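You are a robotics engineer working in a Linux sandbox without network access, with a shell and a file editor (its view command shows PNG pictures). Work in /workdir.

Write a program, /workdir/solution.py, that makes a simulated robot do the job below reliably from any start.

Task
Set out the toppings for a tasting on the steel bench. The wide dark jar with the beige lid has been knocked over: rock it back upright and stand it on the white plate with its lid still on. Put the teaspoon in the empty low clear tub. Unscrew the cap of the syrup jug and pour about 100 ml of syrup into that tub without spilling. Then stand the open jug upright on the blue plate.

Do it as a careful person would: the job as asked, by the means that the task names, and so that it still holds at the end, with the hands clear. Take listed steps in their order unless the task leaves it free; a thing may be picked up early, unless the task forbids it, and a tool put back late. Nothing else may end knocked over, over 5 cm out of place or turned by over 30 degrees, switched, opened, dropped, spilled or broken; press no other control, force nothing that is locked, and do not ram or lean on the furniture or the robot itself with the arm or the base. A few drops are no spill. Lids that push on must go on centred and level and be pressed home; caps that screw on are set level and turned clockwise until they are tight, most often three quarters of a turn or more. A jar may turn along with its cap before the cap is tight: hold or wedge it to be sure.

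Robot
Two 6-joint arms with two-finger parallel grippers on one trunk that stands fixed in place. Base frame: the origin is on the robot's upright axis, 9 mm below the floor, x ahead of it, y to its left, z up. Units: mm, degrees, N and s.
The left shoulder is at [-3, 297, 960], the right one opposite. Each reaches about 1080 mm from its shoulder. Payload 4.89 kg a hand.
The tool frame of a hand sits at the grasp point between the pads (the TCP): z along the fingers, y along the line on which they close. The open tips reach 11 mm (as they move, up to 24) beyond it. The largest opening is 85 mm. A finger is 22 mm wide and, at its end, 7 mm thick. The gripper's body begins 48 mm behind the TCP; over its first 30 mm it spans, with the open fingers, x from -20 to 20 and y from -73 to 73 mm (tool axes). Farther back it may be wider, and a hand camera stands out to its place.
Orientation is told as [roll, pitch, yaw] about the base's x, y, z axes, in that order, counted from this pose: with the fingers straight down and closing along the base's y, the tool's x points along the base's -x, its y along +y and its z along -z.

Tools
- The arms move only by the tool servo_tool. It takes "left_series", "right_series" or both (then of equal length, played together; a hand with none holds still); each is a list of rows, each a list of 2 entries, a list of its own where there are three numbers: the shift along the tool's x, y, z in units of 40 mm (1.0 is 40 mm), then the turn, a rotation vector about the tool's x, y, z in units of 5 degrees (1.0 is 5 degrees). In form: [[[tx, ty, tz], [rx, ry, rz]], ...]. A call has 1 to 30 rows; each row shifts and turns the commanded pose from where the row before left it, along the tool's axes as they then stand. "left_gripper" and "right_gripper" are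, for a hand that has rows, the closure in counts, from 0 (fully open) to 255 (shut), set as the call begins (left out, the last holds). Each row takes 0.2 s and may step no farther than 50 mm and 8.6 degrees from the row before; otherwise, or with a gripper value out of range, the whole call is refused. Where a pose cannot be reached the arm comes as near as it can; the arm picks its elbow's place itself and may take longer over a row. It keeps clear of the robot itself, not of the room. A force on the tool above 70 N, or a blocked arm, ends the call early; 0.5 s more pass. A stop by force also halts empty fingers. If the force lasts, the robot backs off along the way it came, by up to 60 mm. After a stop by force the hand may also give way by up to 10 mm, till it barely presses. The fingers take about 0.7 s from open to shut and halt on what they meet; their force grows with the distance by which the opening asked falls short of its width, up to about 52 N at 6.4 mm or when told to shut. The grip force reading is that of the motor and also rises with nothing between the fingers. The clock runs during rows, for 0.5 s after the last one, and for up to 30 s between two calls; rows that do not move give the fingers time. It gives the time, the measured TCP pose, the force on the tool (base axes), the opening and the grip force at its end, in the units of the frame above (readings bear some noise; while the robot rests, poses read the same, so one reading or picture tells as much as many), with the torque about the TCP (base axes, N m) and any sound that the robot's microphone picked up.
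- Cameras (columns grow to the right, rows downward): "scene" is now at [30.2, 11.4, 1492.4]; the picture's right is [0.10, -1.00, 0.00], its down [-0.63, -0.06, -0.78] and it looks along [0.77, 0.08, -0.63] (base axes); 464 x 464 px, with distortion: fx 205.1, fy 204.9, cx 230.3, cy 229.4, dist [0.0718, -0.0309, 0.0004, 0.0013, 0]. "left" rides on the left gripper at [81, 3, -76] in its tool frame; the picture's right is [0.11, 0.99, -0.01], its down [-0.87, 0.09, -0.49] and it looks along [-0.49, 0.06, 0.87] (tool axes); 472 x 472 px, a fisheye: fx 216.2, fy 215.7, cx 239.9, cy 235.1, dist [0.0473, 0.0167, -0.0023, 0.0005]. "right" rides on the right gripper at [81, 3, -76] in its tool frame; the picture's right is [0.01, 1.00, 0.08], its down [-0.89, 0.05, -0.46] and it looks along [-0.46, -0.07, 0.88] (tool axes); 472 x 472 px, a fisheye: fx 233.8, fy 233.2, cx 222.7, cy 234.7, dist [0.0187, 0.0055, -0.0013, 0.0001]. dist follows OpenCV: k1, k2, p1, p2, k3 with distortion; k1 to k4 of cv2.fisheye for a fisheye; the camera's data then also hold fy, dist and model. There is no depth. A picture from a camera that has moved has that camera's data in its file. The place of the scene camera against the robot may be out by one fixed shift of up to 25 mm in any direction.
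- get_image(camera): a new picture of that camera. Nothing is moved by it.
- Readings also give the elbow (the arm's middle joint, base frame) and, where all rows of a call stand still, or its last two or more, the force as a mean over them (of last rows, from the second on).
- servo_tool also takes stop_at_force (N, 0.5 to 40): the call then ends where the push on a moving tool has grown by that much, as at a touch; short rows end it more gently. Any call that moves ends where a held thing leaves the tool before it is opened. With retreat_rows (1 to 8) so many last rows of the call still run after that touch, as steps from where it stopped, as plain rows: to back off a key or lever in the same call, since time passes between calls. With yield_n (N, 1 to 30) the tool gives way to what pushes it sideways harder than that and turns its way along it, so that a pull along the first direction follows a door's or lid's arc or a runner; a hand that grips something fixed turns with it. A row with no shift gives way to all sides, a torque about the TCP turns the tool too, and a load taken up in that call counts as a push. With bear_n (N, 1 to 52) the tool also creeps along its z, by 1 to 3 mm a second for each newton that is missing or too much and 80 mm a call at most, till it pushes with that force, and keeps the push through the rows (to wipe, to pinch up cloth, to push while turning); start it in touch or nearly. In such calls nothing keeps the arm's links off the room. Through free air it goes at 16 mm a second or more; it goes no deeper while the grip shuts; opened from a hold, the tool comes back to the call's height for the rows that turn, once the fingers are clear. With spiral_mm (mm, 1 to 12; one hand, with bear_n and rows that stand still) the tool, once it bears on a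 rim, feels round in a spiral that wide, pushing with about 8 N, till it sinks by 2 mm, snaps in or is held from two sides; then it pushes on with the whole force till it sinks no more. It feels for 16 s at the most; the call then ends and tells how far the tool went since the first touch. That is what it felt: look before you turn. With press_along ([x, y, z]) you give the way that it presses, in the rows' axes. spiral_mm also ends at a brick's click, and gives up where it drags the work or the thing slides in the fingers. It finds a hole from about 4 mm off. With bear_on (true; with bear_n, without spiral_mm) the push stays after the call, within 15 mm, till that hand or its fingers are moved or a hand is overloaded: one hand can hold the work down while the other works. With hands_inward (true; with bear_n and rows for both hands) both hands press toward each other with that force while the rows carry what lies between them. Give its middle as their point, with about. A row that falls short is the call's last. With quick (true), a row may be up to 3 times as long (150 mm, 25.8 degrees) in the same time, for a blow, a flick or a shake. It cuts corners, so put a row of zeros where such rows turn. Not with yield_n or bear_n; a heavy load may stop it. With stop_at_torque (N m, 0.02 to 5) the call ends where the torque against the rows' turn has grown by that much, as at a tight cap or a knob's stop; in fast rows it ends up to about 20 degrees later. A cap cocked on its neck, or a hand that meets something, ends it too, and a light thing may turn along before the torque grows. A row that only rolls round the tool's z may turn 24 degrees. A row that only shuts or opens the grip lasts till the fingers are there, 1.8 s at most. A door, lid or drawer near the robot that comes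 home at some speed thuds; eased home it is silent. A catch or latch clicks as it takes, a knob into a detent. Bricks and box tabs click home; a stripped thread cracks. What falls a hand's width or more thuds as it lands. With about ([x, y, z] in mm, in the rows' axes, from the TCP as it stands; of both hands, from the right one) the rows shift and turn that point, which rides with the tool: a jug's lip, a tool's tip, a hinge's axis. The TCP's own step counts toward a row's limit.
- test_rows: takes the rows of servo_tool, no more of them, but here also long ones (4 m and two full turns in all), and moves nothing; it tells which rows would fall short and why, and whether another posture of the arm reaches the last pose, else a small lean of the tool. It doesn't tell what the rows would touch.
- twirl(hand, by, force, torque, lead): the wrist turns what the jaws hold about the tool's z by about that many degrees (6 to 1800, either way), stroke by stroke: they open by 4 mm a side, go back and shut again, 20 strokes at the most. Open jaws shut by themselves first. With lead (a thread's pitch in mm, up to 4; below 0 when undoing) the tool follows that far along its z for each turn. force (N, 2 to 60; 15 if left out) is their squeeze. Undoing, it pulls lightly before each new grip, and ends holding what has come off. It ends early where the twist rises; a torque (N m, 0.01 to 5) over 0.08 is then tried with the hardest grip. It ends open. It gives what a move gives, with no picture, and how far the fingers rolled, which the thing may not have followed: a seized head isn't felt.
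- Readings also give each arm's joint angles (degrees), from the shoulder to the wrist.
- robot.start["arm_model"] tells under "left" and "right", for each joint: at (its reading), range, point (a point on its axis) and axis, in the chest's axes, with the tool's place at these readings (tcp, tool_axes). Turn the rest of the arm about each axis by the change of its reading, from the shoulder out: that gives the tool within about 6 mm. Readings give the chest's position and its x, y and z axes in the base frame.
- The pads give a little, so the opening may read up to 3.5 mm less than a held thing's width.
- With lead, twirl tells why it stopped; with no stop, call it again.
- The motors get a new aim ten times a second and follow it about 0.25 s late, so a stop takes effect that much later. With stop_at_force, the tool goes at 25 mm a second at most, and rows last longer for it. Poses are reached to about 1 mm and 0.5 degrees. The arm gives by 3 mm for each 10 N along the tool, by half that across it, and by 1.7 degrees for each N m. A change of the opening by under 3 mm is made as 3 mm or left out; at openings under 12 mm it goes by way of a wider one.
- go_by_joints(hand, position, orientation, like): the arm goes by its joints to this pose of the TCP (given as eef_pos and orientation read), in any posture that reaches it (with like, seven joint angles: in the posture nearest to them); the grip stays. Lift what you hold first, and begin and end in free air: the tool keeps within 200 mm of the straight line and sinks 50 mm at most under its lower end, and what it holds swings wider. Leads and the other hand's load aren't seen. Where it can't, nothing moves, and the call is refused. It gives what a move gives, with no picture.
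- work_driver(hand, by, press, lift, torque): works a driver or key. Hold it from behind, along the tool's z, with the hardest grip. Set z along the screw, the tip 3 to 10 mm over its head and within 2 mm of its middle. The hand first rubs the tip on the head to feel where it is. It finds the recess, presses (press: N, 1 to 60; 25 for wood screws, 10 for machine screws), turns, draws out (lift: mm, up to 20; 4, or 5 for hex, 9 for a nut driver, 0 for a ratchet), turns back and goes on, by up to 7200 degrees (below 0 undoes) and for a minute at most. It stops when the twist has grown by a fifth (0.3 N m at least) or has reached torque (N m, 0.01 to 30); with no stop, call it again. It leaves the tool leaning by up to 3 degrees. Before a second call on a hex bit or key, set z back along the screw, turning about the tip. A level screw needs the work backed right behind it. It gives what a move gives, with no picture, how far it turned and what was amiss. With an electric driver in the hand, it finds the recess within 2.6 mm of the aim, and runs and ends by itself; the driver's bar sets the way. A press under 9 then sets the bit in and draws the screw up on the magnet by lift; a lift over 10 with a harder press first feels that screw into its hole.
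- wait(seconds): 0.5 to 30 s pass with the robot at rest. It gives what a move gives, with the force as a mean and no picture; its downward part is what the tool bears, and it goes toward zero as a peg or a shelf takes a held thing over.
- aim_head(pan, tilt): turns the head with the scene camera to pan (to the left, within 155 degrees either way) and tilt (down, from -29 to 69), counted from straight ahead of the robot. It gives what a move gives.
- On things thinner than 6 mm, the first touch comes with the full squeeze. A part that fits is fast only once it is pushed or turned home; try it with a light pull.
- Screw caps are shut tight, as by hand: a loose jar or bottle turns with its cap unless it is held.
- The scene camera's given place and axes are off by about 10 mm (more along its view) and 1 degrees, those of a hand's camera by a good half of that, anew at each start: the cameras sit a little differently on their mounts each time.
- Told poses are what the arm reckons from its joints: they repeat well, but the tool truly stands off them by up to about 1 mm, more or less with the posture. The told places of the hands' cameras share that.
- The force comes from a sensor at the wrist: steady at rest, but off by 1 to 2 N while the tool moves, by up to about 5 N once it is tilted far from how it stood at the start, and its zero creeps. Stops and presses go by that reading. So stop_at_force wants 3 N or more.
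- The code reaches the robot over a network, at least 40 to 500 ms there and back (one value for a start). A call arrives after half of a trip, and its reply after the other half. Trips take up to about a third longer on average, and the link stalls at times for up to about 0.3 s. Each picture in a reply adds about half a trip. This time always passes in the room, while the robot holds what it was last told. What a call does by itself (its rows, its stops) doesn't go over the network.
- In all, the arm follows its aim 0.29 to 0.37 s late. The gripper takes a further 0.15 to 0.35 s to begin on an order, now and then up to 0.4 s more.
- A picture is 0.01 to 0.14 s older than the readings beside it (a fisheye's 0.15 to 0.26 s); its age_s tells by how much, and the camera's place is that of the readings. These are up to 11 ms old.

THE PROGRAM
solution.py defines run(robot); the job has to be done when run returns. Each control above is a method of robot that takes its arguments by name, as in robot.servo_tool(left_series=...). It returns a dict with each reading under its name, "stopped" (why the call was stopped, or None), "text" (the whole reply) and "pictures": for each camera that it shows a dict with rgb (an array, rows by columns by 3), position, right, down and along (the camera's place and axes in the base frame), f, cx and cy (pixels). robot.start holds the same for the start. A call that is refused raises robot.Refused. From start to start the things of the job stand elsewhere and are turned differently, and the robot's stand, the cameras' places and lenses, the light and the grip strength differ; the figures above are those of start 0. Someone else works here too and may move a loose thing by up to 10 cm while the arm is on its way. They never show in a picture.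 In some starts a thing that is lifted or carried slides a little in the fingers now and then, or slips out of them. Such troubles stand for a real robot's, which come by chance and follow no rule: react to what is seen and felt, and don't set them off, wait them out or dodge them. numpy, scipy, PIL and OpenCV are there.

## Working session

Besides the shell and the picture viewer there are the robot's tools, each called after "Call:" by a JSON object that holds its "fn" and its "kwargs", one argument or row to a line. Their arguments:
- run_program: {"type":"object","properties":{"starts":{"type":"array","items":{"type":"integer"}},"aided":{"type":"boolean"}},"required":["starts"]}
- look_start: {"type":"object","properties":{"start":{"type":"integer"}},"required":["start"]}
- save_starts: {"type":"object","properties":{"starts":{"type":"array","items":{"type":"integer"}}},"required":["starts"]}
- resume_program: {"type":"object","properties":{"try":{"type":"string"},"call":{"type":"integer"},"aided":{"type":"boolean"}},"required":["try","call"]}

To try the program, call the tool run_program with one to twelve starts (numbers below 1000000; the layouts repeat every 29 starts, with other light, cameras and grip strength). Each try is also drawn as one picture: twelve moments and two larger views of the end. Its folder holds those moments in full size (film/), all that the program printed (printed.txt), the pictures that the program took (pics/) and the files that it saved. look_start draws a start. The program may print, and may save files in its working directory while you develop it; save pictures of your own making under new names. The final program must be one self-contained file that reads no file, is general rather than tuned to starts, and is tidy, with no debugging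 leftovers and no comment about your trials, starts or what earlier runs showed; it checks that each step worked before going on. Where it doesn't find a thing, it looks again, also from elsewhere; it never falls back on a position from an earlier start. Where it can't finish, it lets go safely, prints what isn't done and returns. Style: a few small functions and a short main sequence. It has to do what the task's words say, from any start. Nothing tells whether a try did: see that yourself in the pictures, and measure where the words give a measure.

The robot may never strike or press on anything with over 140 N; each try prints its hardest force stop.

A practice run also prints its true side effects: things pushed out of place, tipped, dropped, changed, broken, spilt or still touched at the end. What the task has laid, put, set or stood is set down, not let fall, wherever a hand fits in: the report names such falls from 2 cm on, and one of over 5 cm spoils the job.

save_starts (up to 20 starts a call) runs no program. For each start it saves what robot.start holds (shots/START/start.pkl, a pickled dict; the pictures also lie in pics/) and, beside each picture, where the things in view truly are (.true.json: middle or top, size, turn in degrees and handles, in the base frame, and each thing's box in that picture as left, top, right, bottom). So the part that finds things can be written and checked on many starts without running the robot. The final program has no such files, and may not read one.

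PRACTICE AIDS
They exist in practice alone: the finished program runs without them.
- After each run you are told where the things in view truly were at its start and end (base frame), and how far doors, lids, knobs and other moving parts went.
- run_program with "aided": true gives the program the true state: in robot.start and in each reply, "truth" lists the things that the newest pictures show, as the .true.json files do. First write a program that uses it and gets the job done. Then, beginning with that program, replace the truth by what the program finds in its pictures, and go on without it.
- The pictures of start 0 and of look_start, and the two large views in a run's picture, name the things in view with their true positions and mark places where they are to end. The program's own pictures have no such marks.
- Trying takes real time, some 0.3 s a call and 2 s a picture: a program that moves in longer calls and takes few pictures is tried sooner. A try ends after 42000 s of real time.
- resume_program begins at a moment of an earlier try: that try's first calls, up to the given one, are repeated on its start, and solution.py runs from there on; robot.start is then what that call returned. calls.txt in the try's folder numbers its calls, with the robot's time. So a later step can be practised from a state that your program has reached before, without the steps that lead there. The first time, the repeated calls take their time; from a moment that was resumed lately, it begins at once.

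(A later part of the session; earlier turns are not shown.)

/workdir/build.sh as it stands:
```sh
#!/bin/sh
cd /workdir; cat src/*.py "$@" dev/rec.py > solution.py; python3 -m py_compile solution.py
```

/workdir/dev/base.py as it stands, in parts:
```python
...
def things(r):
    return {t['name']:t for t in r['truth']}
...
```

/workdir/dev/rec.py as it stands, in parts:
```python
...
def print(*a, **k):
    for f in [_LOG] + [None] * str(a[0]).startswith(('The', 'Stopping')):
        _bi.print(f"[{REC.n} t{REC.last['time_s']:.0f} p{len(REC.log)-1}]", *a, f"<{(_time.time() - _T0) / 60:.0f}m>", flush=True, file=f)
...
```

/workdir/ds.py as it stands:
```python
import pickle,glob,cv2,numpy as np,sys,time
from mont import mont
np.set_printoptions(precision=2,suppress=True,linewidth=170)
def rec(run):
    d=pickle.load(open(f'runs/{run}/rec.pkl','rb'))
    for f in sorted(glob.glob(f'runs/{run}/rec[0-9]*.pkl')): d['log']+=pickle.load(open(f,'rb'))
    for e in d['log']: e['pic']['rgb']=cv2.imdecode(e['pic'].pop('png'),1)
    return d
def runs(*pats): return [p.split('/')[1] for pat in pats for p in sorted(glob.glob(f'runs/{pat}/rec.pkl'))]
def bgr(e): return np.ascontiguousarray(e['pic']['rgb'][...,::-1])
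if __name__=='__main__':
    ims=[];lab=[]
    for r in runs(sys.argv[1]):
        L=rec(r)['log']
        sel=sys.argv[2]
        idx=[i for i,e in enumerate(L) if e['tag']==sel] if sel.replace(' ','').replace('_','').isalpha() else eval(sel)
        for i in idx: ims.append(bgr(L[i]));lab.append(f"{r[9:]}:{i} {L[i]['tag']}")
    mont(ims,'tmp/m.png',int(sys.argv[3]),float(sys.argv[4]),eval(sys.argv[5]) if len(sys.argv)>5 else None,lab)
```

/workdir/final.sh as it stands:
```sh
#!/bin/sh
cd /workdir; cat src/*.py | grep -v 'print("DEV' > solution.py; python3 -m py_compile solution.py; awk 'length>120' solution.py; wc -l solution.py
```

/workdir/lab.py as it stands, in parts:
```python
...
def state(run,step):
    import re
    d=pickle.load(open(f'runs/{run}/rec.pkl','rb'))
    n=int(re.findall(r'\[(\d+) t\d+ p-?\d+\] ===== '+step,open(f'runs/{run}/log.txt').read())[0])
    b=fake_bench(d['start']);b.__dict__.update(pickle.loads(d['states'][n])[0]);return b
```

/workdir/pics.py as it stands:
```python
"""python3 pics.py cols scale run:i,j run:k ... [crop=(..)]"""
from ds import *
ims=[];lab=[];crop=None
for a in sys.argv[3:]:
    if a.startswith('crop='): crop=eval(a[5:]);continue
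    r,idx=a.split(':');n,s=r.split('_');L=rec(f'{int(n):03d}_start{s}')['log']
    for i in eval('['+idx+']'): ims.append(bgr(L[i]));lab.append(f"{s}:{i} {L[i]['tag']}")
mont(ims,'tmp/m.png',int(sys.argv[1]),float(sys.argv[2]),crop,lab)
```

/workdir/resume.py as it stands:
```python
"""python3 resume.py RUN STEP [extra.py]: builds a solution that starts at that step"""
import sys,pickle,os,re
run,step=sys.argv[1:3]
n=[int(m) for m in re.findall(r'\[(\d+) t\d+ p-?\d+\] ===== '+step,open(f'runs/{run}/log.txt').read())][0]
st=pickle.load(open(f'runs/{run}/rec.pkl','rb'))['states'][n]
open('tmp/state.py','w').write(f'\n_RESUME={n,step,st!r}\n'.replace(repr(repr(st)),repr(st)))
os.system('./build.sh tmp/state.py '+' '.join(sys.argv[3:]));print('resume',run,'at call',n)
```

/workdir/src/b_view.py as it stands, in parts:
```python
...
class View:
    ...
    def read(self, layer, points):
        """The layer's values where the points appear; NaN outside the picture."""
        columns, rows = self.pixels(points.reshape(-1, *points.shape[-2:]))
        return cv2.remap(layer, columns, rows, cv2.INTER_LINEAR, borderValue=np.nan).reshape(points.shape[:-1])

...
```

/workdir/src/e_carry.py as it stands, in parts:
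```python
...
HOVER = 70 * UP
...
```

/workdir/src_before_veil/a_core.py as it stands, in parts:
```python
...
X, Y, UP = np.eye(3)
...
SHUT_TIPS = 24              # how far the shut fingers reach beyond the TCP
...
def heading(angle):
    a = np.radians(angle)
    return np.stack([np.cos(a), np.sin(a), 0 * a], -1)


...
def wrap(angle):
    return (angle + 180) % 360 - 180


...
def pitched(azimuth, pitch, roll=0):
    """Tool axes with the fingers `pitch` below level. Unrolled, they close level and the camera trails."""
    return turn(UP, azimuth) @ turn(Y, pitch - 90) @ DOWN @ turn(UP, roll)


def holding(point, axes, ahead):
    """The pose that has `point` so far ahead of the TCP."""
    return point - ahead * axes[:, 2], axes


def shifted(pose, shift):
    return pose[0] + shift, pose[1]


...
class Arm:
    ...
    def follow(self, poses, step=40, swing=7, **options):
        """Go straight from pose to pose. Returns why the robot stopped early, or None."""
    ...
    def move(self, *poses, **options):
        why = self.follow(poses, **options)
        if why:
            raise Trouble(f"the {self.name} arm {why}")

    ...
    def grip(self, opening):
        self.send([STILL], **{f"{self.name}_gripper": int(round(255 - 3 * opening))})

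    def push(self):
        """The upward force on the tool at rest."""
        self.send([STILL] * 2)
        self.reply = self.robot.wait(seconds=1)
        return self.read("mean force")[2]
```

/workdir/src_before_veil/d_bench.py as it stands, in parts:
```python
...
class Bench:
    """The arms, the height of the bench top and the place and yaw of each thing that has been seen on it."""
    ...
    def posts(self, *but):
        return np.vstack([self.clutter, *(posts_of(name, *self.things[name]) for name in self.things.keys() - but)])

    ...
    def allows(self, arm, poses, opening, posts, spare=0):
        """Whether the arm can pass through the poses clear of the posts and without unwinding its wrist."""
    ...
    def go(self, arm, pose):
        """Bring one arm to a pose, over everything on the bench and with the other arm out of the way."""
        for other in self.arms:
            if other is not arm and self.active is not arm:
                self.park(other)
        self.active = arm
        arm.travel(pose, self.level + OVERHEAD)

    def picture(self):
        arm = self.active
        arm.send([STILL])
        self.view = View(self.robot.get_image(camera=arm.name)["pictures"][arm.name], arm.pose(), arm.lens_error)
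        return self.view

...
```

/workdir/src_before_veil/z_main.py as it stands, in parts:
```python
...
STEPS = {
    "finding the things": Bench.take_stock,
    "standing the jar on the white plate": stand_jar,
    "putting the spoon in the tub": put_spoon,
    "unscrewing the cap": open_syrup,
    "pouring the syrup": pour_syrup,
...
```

View /workdir/tmp/m.png

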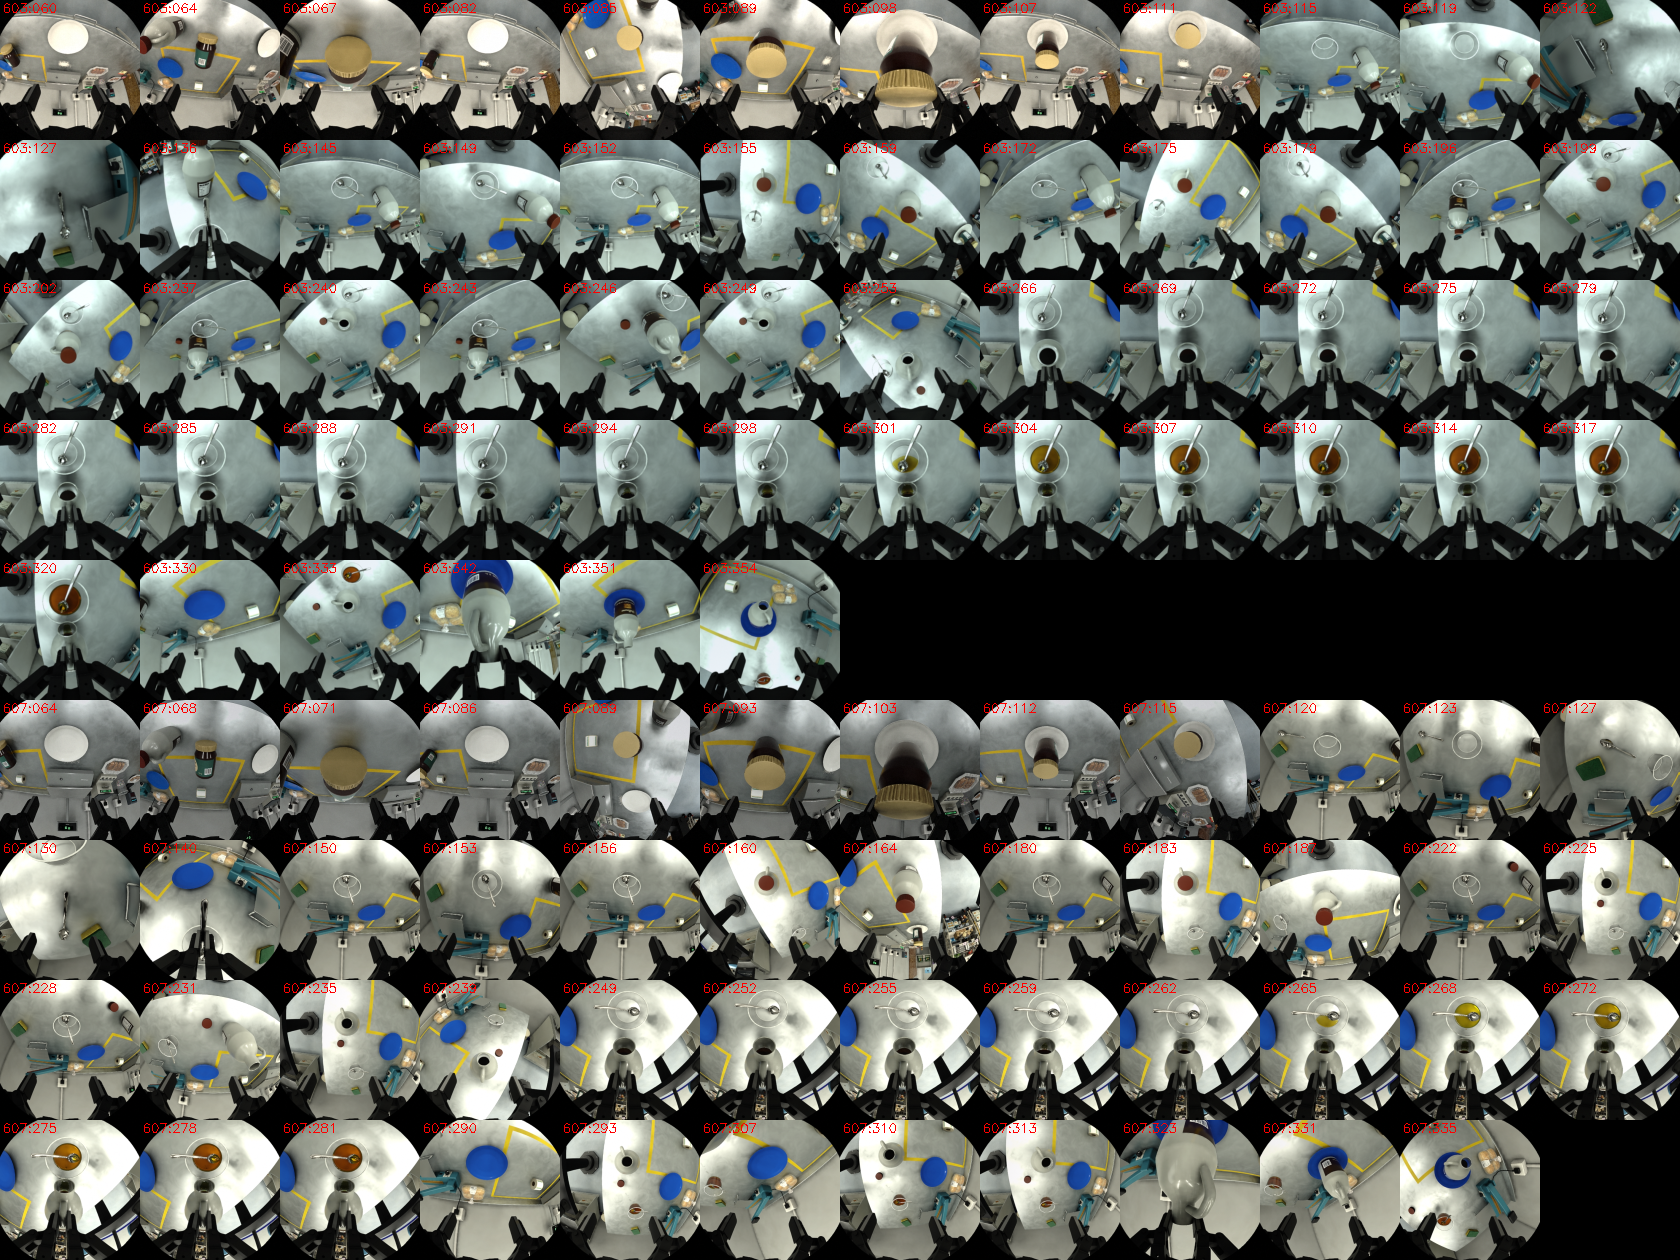

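```bash
cd /workdir && ls -la dev; grep -l -i -E "dump|weigh|empty_tub" dev/*.py; head -12 sv.py sv2.py; grep -h "=====\|tasting" runs/060_start241/log.txt; tail -12 runs/060_start241/log.txt; grep "see tub\|leaning" runs/060_start241/log.txt | tail -3
```

```text
total 132
drwxr-xr-x  2 agent agent 4096 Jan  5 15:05 .
drwxr-xr-x 12 agent agent 4096 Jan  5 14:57 ..
-rw-r--r--  1 agent agent 5543 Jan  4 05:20 base.py
-rw-r--r--  1 agent agent 1776 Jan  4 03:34 cam.py
-rw-r--r--  1 agent agent 1667 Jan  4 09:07 collect.py
-rw-r--r--  1 agent agent 1224 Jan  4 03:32 e1.py
-rw-r--r--  1 agent agent  836 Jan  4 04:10 e10.py
-rw-r--r--  1 agent agent 1872 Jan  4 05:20 e11.py
-rw-r--r--  1 agent agent  607 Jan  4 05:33 e12.py
-rw-r--r--  1 agent agent 1089 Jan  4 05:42 e13.py
-rw-r--r--  1 agent agent  764 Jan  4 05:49 e14.py
-rw-r--r--  1 agent agent 1198 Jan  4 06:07 e15.py
-rw-r--r--  1 agent agent 1775 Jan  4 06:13 e16.py
-rw-r--r--  1 agent agent 1988 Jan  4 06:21 e17.py
-rw-r--r--  1 agent agent 1888 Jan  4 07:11 e18.py
-rw-r--r--  1 agent agent 2969 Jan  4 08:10 e19.py
-rw-r--r--  1 agent agent 1271 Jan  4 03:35 e2.py
-rw-r--r--  1 agent agent 2536 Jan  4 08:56 e20.py
-rw-r--r--  1 agent agent 1720 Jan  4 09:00 e21.py
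-rw-r--r--  1 agent agent 1351 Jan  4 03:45 e3.py
-rw-r--r--  1 agent agent  686 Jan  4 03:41 e4.py
-rw-r--r--  1 agent agent  816 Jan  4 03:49 e5.py
-rw-r--r--  1 agent agent  942 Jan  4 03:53 e6.py
-rw-r--r--  1 agent agent 1215 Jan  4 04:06 e7.py
-rw-r--r--  1 agent agent  342 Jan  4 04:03 e8.py
-rw-r--r--  1 agent agent  903 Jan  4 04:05 e9.py
-rw-r--r--  1 agent agent 1410 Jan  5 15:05 heelx.py
-rw-r--r--  1 agent agent   39 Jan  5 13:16 jaronly.py
-rw-r--r--  1 agent agent 1234 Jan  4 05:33 oj.py
-rw-r--r--  1 agent agent 5117 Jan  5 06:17 rec.py
-rw-r--r--  1 agent agent  993 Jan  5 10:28 s207.py
dev/base.py
dev/e1.py
dev/e10.py
dev/e11.py
dev/e12.py
dev/e13.py
dev/e14.py
dev/e15.py
dev/e16.py
dev/e17.py
dev/e18.py
dev/e19.py
dev/e2.py
dev/e20.py
dev/e21.py
dev/e3.py
dev/e5.py
dev/e6.py
dev/e7.py
dev/oj.py
dev/rec.py
==> sv.py <==
exec(open('lab.py').read())
for r in runs('037_*','040_*','041_*'):
    V,T=load(r);d=rec(r);b=fake_bench(d['start']);views=V[:5];T0={}
    for v in views: simplify(v.e['truth'],T0)
    t=time.time();z=[b.triangulate(views,n)[2]-T['z0'] for n in ('blue plate','white plate','jug')]
    b.level=T['z0']+np.median(z);o=[]
    for n in('white','blue'):
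        c=b.candidates(views,[n+' plate']);o.append(next((i for i,x in enumerate(c) if apart(x[1],T0[n][0])<20),None))
    K=KINDS['white plate'];fl=0
    for v in V[:11]:
        fl=max([fl]+[f[0] for f in search(v,K,b.cells(10).reshape(-1,3),5) if apart(f[1],T0['white'][0])>60 and apart(f[1],T0['blue'][0])>60])
    print(r,np.array(z),o,'false',round(fl,2),round(time.time()-t))

==> sv2.py <==
exec(open('lab.py').read())
def lin(view, at, ahead, blur):
    around = at + (87 * ROUND[:, :1] - 45) * ahead + 32 * ROUND[:, 1:2] * np.cross(UP, ahead)
    return spoon_shape(view, at, ahead, blur) * np.nan_to_num(view.read(view.bare, around)).mean(-1)
sq=spoon
for r in runs('037_*','040_*','041_*','043_*'):
    V,T=load(r);d=rec(r);b=fake_bench(d['start'],T['z0']);views=V[:5];T0={};o=[]
    for v in views: simplify(v.e['truth'],T0)
    p=T0['spoon'][0]+47*heading(T0['spoon'][1])
    for f in(sq,lin):
        KINDS['spoon'].looks=f
        c=b.candidates(views,['spoon']);o.append(next((i for i,x in enumerate(c) if apart(x[1],p)<110),None))
[0 t0 p-1] ===== take_stock <0m>
[42 t93 p10] ===== stand_jar <3m>
[89 t172 p19] ===== put_spoon <5m>
[121 t224 p26] ===== open_syrup <7m>
[185 t351 p34] ===== pour_syrup <11m>
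[253 t489 p52] ===== stand_jug <74m>
[279 t533 p57] The tasting is set out, with about 95 ml of syrup. <75m>
[244 t462 p51] DEV pour 85.6 2.9 84 8.6 [ 0.9  0.3 -5.9] [-0.2  0.2  0. ] 10.0 <65m>
[247 t466 p52]    true [('rup jug', 77, [679.0, -134.0, 934.0]), ('jug cap', 0, [694.0, -57.0, 851.0])] <70m>
[247 t466 p52] DEV pour 86.3 1.1 95 8.3 [ 0.1  0.7 -6.1] [-0.2  0.1 -0. ] 10.0 <70m>
[253 t489 p52] ===== stand_jug <74m>
[256 t497 p53] see blue plate 2.45 [ 966.  -185.8  841.5] 0 err [ 1.  -1.8  0.5]  tilt 0 <74m>
[259 t501 p54] see open jug 1.44 [ 750.2 -156.8  841.5] 159 err [-0.5 -0.4  0.5] 1 tilt 0 <74m>
[259 t501 p54] approach open jug right pitch 65 <74m>
[264 t510 p54] grip 33.7 92.2 <74m>
[268 t516 p55] DEV target blue plate 0.59 [ 0.5 -0.1  0. ] <75m>
[276 t527 p56] see blue plate 1.85 [ 966.1 -185.5  841.5] 0 err [ 1.1 -1.5  0.5]  tilt 0 <75m>
[279 t533 p57] see open jug 1.42 [ 967.8 -184.5  847.5] 158 err [1.1 0.  0.5] 0 tilt 0 <75m>
[279 t533 p57] The tasting is set out, with about 95 ml of syrup. <75m>
[145 t266 p30] see tub 1.62 [ 656.9 -259.9  841.5] 0 err [ 0.9 -1.9  0.5]  tilt 0 <8m>
[182 t345 p33] see tub 1.60 [ 656.3 -260.2  841.5] 0 err [ 0.3 -2.2  0.5]  tilt 0 <11m>
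[188 t357 p35] see tub 1.61 [ 656.3 -260.2  841.5] 0 err [ 0.3 -2.2  0.5]  tilt 0 <12m>
```

```bash
cd /workdir && cat > dev/dump.py <<'EOF'


def stand_jug(bench):
    """Practice only: empty the metered tub on purpose, so that the run's report gives its true volume."""
    at, yaw = bench.things["tub"][0], bench.things["leaning spoon"][1]
    arm = bench.arms[0]
    side = max(range(-115, -34, 10), key=lambda s: abs(wrap(s - yaw - 180)))
    az = side + 90
    grasp = holding(at + 46 * heading(side) + 38 * UP, pitched(az, 90), SHUT_TIPS)
    print('dump', at, yaw, side, bench.syrup)
    bench.go(arm, shifted(grasp, HOVER)); arm.grip(25)
    zero = arm.push()
    arm.move(grasp, step=8); arm.grip(0)
    arm.move(shifted(grasp, HOVER), step=6)
    print('weight', zero - arm.push(), arm.read('opening'))
    top = grasp[0] + 200 * UP + [150, -150, 0]
    arm.move((top, grasp[1]), step=12)
    bench.picture()
    print(arm.follow([(top, pitched(az, p)) for p in (50, 10, -25)], swing=7))
    bench.robot.wait(seconds=3)
    bench.picture()
    arm.follow([(top, pitched(az, p)) for p in (10, 50, 90)], swing=7)
    bench.picture()
    Bench.park = lambda *a: None
    return True
STEPS["standing the jug on the blue plate"] = stand_jug
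EOF
python3 - <<'EOF'
exec(open('lab.py').read())
b=state('060_start241','stand_jug');print(b.things,b.syrup)
at,yaw=b.things['tub'][0],b.things['leaning spoon'][1];side = max(range(-115, -34, 10), key=lambda s: abs(wrap(s - yaw - 180)));az=side+90
g=holding(at + 46 * heading(side) + 38 * UP, pitched(az, 90), SHUT_TIPS);top=g[0]+[150,-150,200]
print(side,b.allows(b.arms[0],[g],25,b.posts('tub')),[b.allows(b.arms[0],[(top,pitched(az,p))],0,b.posts('tub')) for p in (90,50,10,-25)])
EOF
python3 resume.py 060_start241 stand_jug dev/dump.py
```

```text
{'blue plate': (array([ 970.13, -182.35,  841.5 ]), np.float64(0.0)), 'white plate': (array([797.37, 404.36, 841.5 ]), np.float64(0.0)), 'jar': (array([796.35, 399.56, 847.5 ]), np.float64(0.0)), 'leaning spoon': (array([ 656.35, -259.72,  841.5 ]), np.float64(164.0)), 'tub': (array([ 656.34, -260.16,  841.5 ]), np.float64(0.0)), 'cap': (array([694.63, -57.59, 841.5 ]), np.float64(0.0)), 'open jug': (array([ 755.23, -158.35,  841.5 ]), np.float64(157.8539518857336))} 95.32607891252559
-115 True [True, True, True, False]
resume 060_start241 at call 253
```

```bash
cd /workdir && sed -i 's|38 \* UP, pitched(az, 90), SHUT_TIPS|38 * UP, pitched(az, 120), SHUT_TIPS|; s|for p in (50, 10, -25)|for p in (80, 40, 5)|; s|for p in (10, 50, 90)|for p in (40, 80, 120)|' dev/dump.py && python3 - <<'EOF'
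exec(open('lab.py').read())
b=state('060_start241','stand_jug')
at=b.things['tub'][0];side=-115;az=side+90
g=holding(at + 46 * heading(side) + 38 * UP, pitched(az, 120), SHUT_TIPS);top=g[0]+[150,-150,200]
print(b.allows(b.arms[0],[shifted(g,HOVER),g],25,b.posts('tub')),[b.allows(b.arms[0],[(top,pitched(az,p))],0,b.posts('tub')) for p in (120,80,40,5)])
EOF
python3 resume.py 060_start241 stand_jug dev/dump.py
```

```text
False [False, True, True, True]
resume 060_start241 at call 253
```

```bash
cd /workdir && python3 - <<'EOF'
exec(open('lab.py').read())
b=state('060_start241','stand_jug')
at=b.things['tub'][0];side=-115;az=side+90
g=holding(at + 46 * heading(side) + 38 * UP, pitched(az, 60), SHUT_TIPS);top=g[0]+[150,-150,200]
print(b.allows(b.arms[0],[shifted(g,HOVER),g],25,b.posts('tub')))
for s in(1,-1):
  for p in (10,20): print(s,p,b.allows(b.arms[0],[(top,pitched(az,60))]+[(top,pitched(az,p,s*r)) for r in (0,50,100,150)],0,b.posts('tub')),np.degrees(np.arccos((pitched(az,p,s*150)@g[1].T)[2,2])))
EOF
```

```text
True
1 10 True 106.02462883621165
1 20 True 96.35570987646354
-1 10 True 106.02462883621165
-1 20 True 96.35570987646354
```

```bash
cd /workdir && sed -i 's|pitched(az, 120), SHUT_TIPS|pitched(az, 60), SHUT_TIPS|; s|pitched(az, p)) for p in (80, 40, 5)|pitched(az, 10, r)) for r in (0, 80, 160)|; s|pitched(az, p)) for p in (40, 80, 120)|pitched(az, 10, r)) for r in (150,)|' dev/dump.py && python3 resume.py 060_start241 stand_jug dev/dump.py
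```

```text
resume 060_start241 at call 253
```

Call:
{"fn": "resume_program", "kwargs": {
  "try": "060_start241",
  "call": 253,
  "aided": true
}}

```text
start 241: the program ran to its end; ended at 533 s after 21 calls; force stops 0; side effects: portion tub tipped; spilled 91 ml or g; portion tub was pushed out of place; spoon is still touched; portion tub is still touched; something was spilt; picture: runs/065_start241/film.png
truly, at the start (base frame, mm): hazelnut spread jar middle [875.0, 93.0, 887.0], turned 80.0 degrees; side plate middle [796.0, 406.0, 851.0], turned -158.0 degrees; maple syrup jug middle [663.0, -80.0, 944.0], turned -59.0 degrees; portion tub middle [655.0, -258.0, 871.0], turned 39.0 degrees; side plate middle [965.0, -184.0, 851.0], turned -120.0 degrees; teaspoon middle [752.0, -466.0, 848.0], turned 164.0 degrees; jug cap middle [661.0, -77.0, 1040.0], turned 26.0 degrees
truly, at the end (base frame, mm): hazelnut spread jar middle [796.0, 401.0, 925.0], turned 91.0 degrees; side plate middle [796.0, 406.0, 851.0], turned -158.0 degrees; maple syrup jug middle [747.0, -155.0, 944.0], turned 158.0 degrees; portion tub middle [798.0, -492.0, 1126.0], turned -96.0 degrees; side plate middle [965.0, -184.0, 851.0], turned -120.0 degrees; teaspoon middle [765.0, -439.0, 1124.0], turned -27.0 degrees; sealer time dial middle [1061.0, -501.0, 872.0], turned to 0.0 degrees (shut 0.0, open 180.0); sponge middle [851.0, -723.0, 857.0]; sealer arm middle [1098.0, -635.0, 991.0], turned to -0.0 degrees (shut 0.0, open 20.0); bag sealer middle [1038.0, -599.0, 893.0], turned -96.0 degrees
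truly, parts that move: sample drawer slides from 0 (shut) to 360 (open) mm: 0 at the start, 0 to 0 on the way, 0 at the end; shop scale tare button slides from 0 (shut) to 2 (open) mm: -0 at the start, -0 to -0 on the way, -0 at the end; sealer time dial turns from 0 (shut) to 180 (open) degrees: 0 at the start, 0 to 0 on the way, 0 at the end; sealer arm turns from 0 (shut) to 20 (open) degrees: -0 at the start, -0 to -0 on the way, -0 at the end; ticket drawer slides from 0 (shut) to 360 (open) mm: 0 at the start, 0 to 0 on the way, 0 at the end
[274 t533 p2] The tasting is set out, with about 95 ml of syrup. <101m>
```

```bash
cd /workdir && ./final.sh && cmp solution.py runs/064_start601/solution.py && echo "final restored"; cat runs/065_start241/log.txt; python3 pics.py 3 1 65_241:0,1,2
```

```text
1379 solution.py
final restored
[253 t489 p-1] ===== stand_jug <84m>
[253 t489 p-1] dump [ 656.3 -260.2  841.5] 164.0 -115 95.32607891252559 <84m>
[263 t512 p-1] weight 1.96 6.3 <85m>
[268 t526 p0] None <95m>
[274 t533 p2] The tasting is set out, with about 95 ml of syrup. <101m>
```

View /workdir/tmp/m.png

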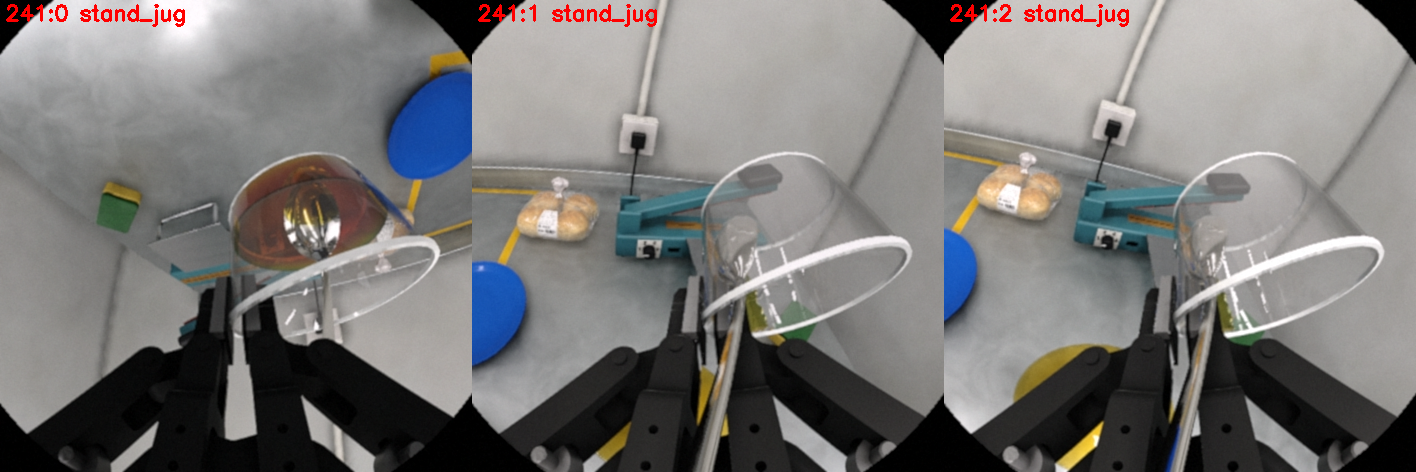

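```bash
cd /workdir && cmp solution.py runs/064_start611/solution.py && echo identical; grep -n "#" solution.py | cut -c1-150; python3 - <<'EOF'
import ast,re
s=open('/workdir/solution.py').read();t=ast.parse(s)
names=[n.name for n in ast.walk(t) if isinstance(n,(ast.FunctionDef,ast.ClassDef))]+[x.id for n in t.body if isinstance(n,ast.Assign) for x in ast.walk(n.targets[0]) if isinstance(x,ast.Name)]
print('unused:',[n for n in names if len(re.findall(r'\b'+n+r'\b',s))<2])
EOF
```

```text
identical
23:OPEN = 85                   # the widest opening of the fingers
24:SHUT_TIPS = 24              # how far the shut fingers reach beyond the TCP
25:PARKED = [350, 550, 1250]   # where the left hand waits; the right one opposite
26:OVERHEAD = 260              # a hand this high over the bench clears all that stands on it
27:USUAL_BENCH_HEIGHT = 850    # only to aim the first pictures; the true height is felt
28:MARGIN = 5                  # between the spheres round an arm and the things on the bench
44:# ---------------------------------------------------------------- geometry
100:# ---------------------------------------------------------------- arms
202:# ---------------------------------------------------------------- pictures
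286:# ---------------------------------------------------------------- what the things look like
287:# Each function scores many guesses at once: `at` is where the thing stands, `ahead` the way it points,
288:# and `blur` how far the guess may be off.
444:    looks: Callable     # its score
445:    cue: Callable       # a score that needs no direction; the same function for a round thing
446:    blur: float         # the step at which the cue still finds it
447:    sure: float         # the least score that counts as found
448:    sight: tuple        # how to look at it: height to aim at, distance, pitch
449:    posts: list         # upright cylinders that enclose it: how far ahead, height, radius
501:# ---------------------------------------------------------------- what is known of the bench
525:        self.homes = {}     # where a plate lay before something fell near it
526:        self.alarms = []    # places from which a thing seemed to have gone
756:# ---------------------------------------------------------------- picking up and setting down
761:    opening: float      # of the fingers as they come and go
762:    width: float        # of the thing between them
763:    grasps: list        # tool poses in the thing's own frame, the best first
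764:    shows: str = None   # what the hand's camera can make out of it from just above such a grasp
765:    propped: int = 0    # how much higher that may be, if it lies on something
793:HALF_HIDDEN = {"white plate": 0.23, "blue plate": 0.2, "tub": 0.13}     # the least score of a thing behind the hand
846:    shift += (seen - at - shift) * axes[2, 2] ** 4    # the flatter the view, the less it tells of distance
903:    view.lines *= cv2.erode(view.grey, np.ones((13, 13))) > 4.4     # the slits between the dark fingers are no rim
974:# ---------------------------------------------------------------- the jar and the spoon
975:# A step looks at how things stand, returns True if its part is done, and otherwise makes one move toward that.
1032:        crowded = drag < 100 and gap(np.array([[*stand, 46]]), posts) < 20    # drawn farther, it stands where it lay
1089:# ---------------------------------------------------------------- the syrup
1090:# The full jug is too heavy to be tipped in the fingers alone. So they pinch its handle like a hinge, and the front
1091:# edge of its base, the heel, rests on the unscrewed cap; that also lifts the neck over the rim of the tub.
1093:HANGING = 22        # the jug's tilt when it hangs by its handle
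1096:CLEAR_OF_CAP = 72   # between the middles of the cap and of the jug's base
1097:PORTION, ENOUGH = 100, 88       # ml
1341:# ---------------------------------------------------------------- the job
unused: ['run']
```

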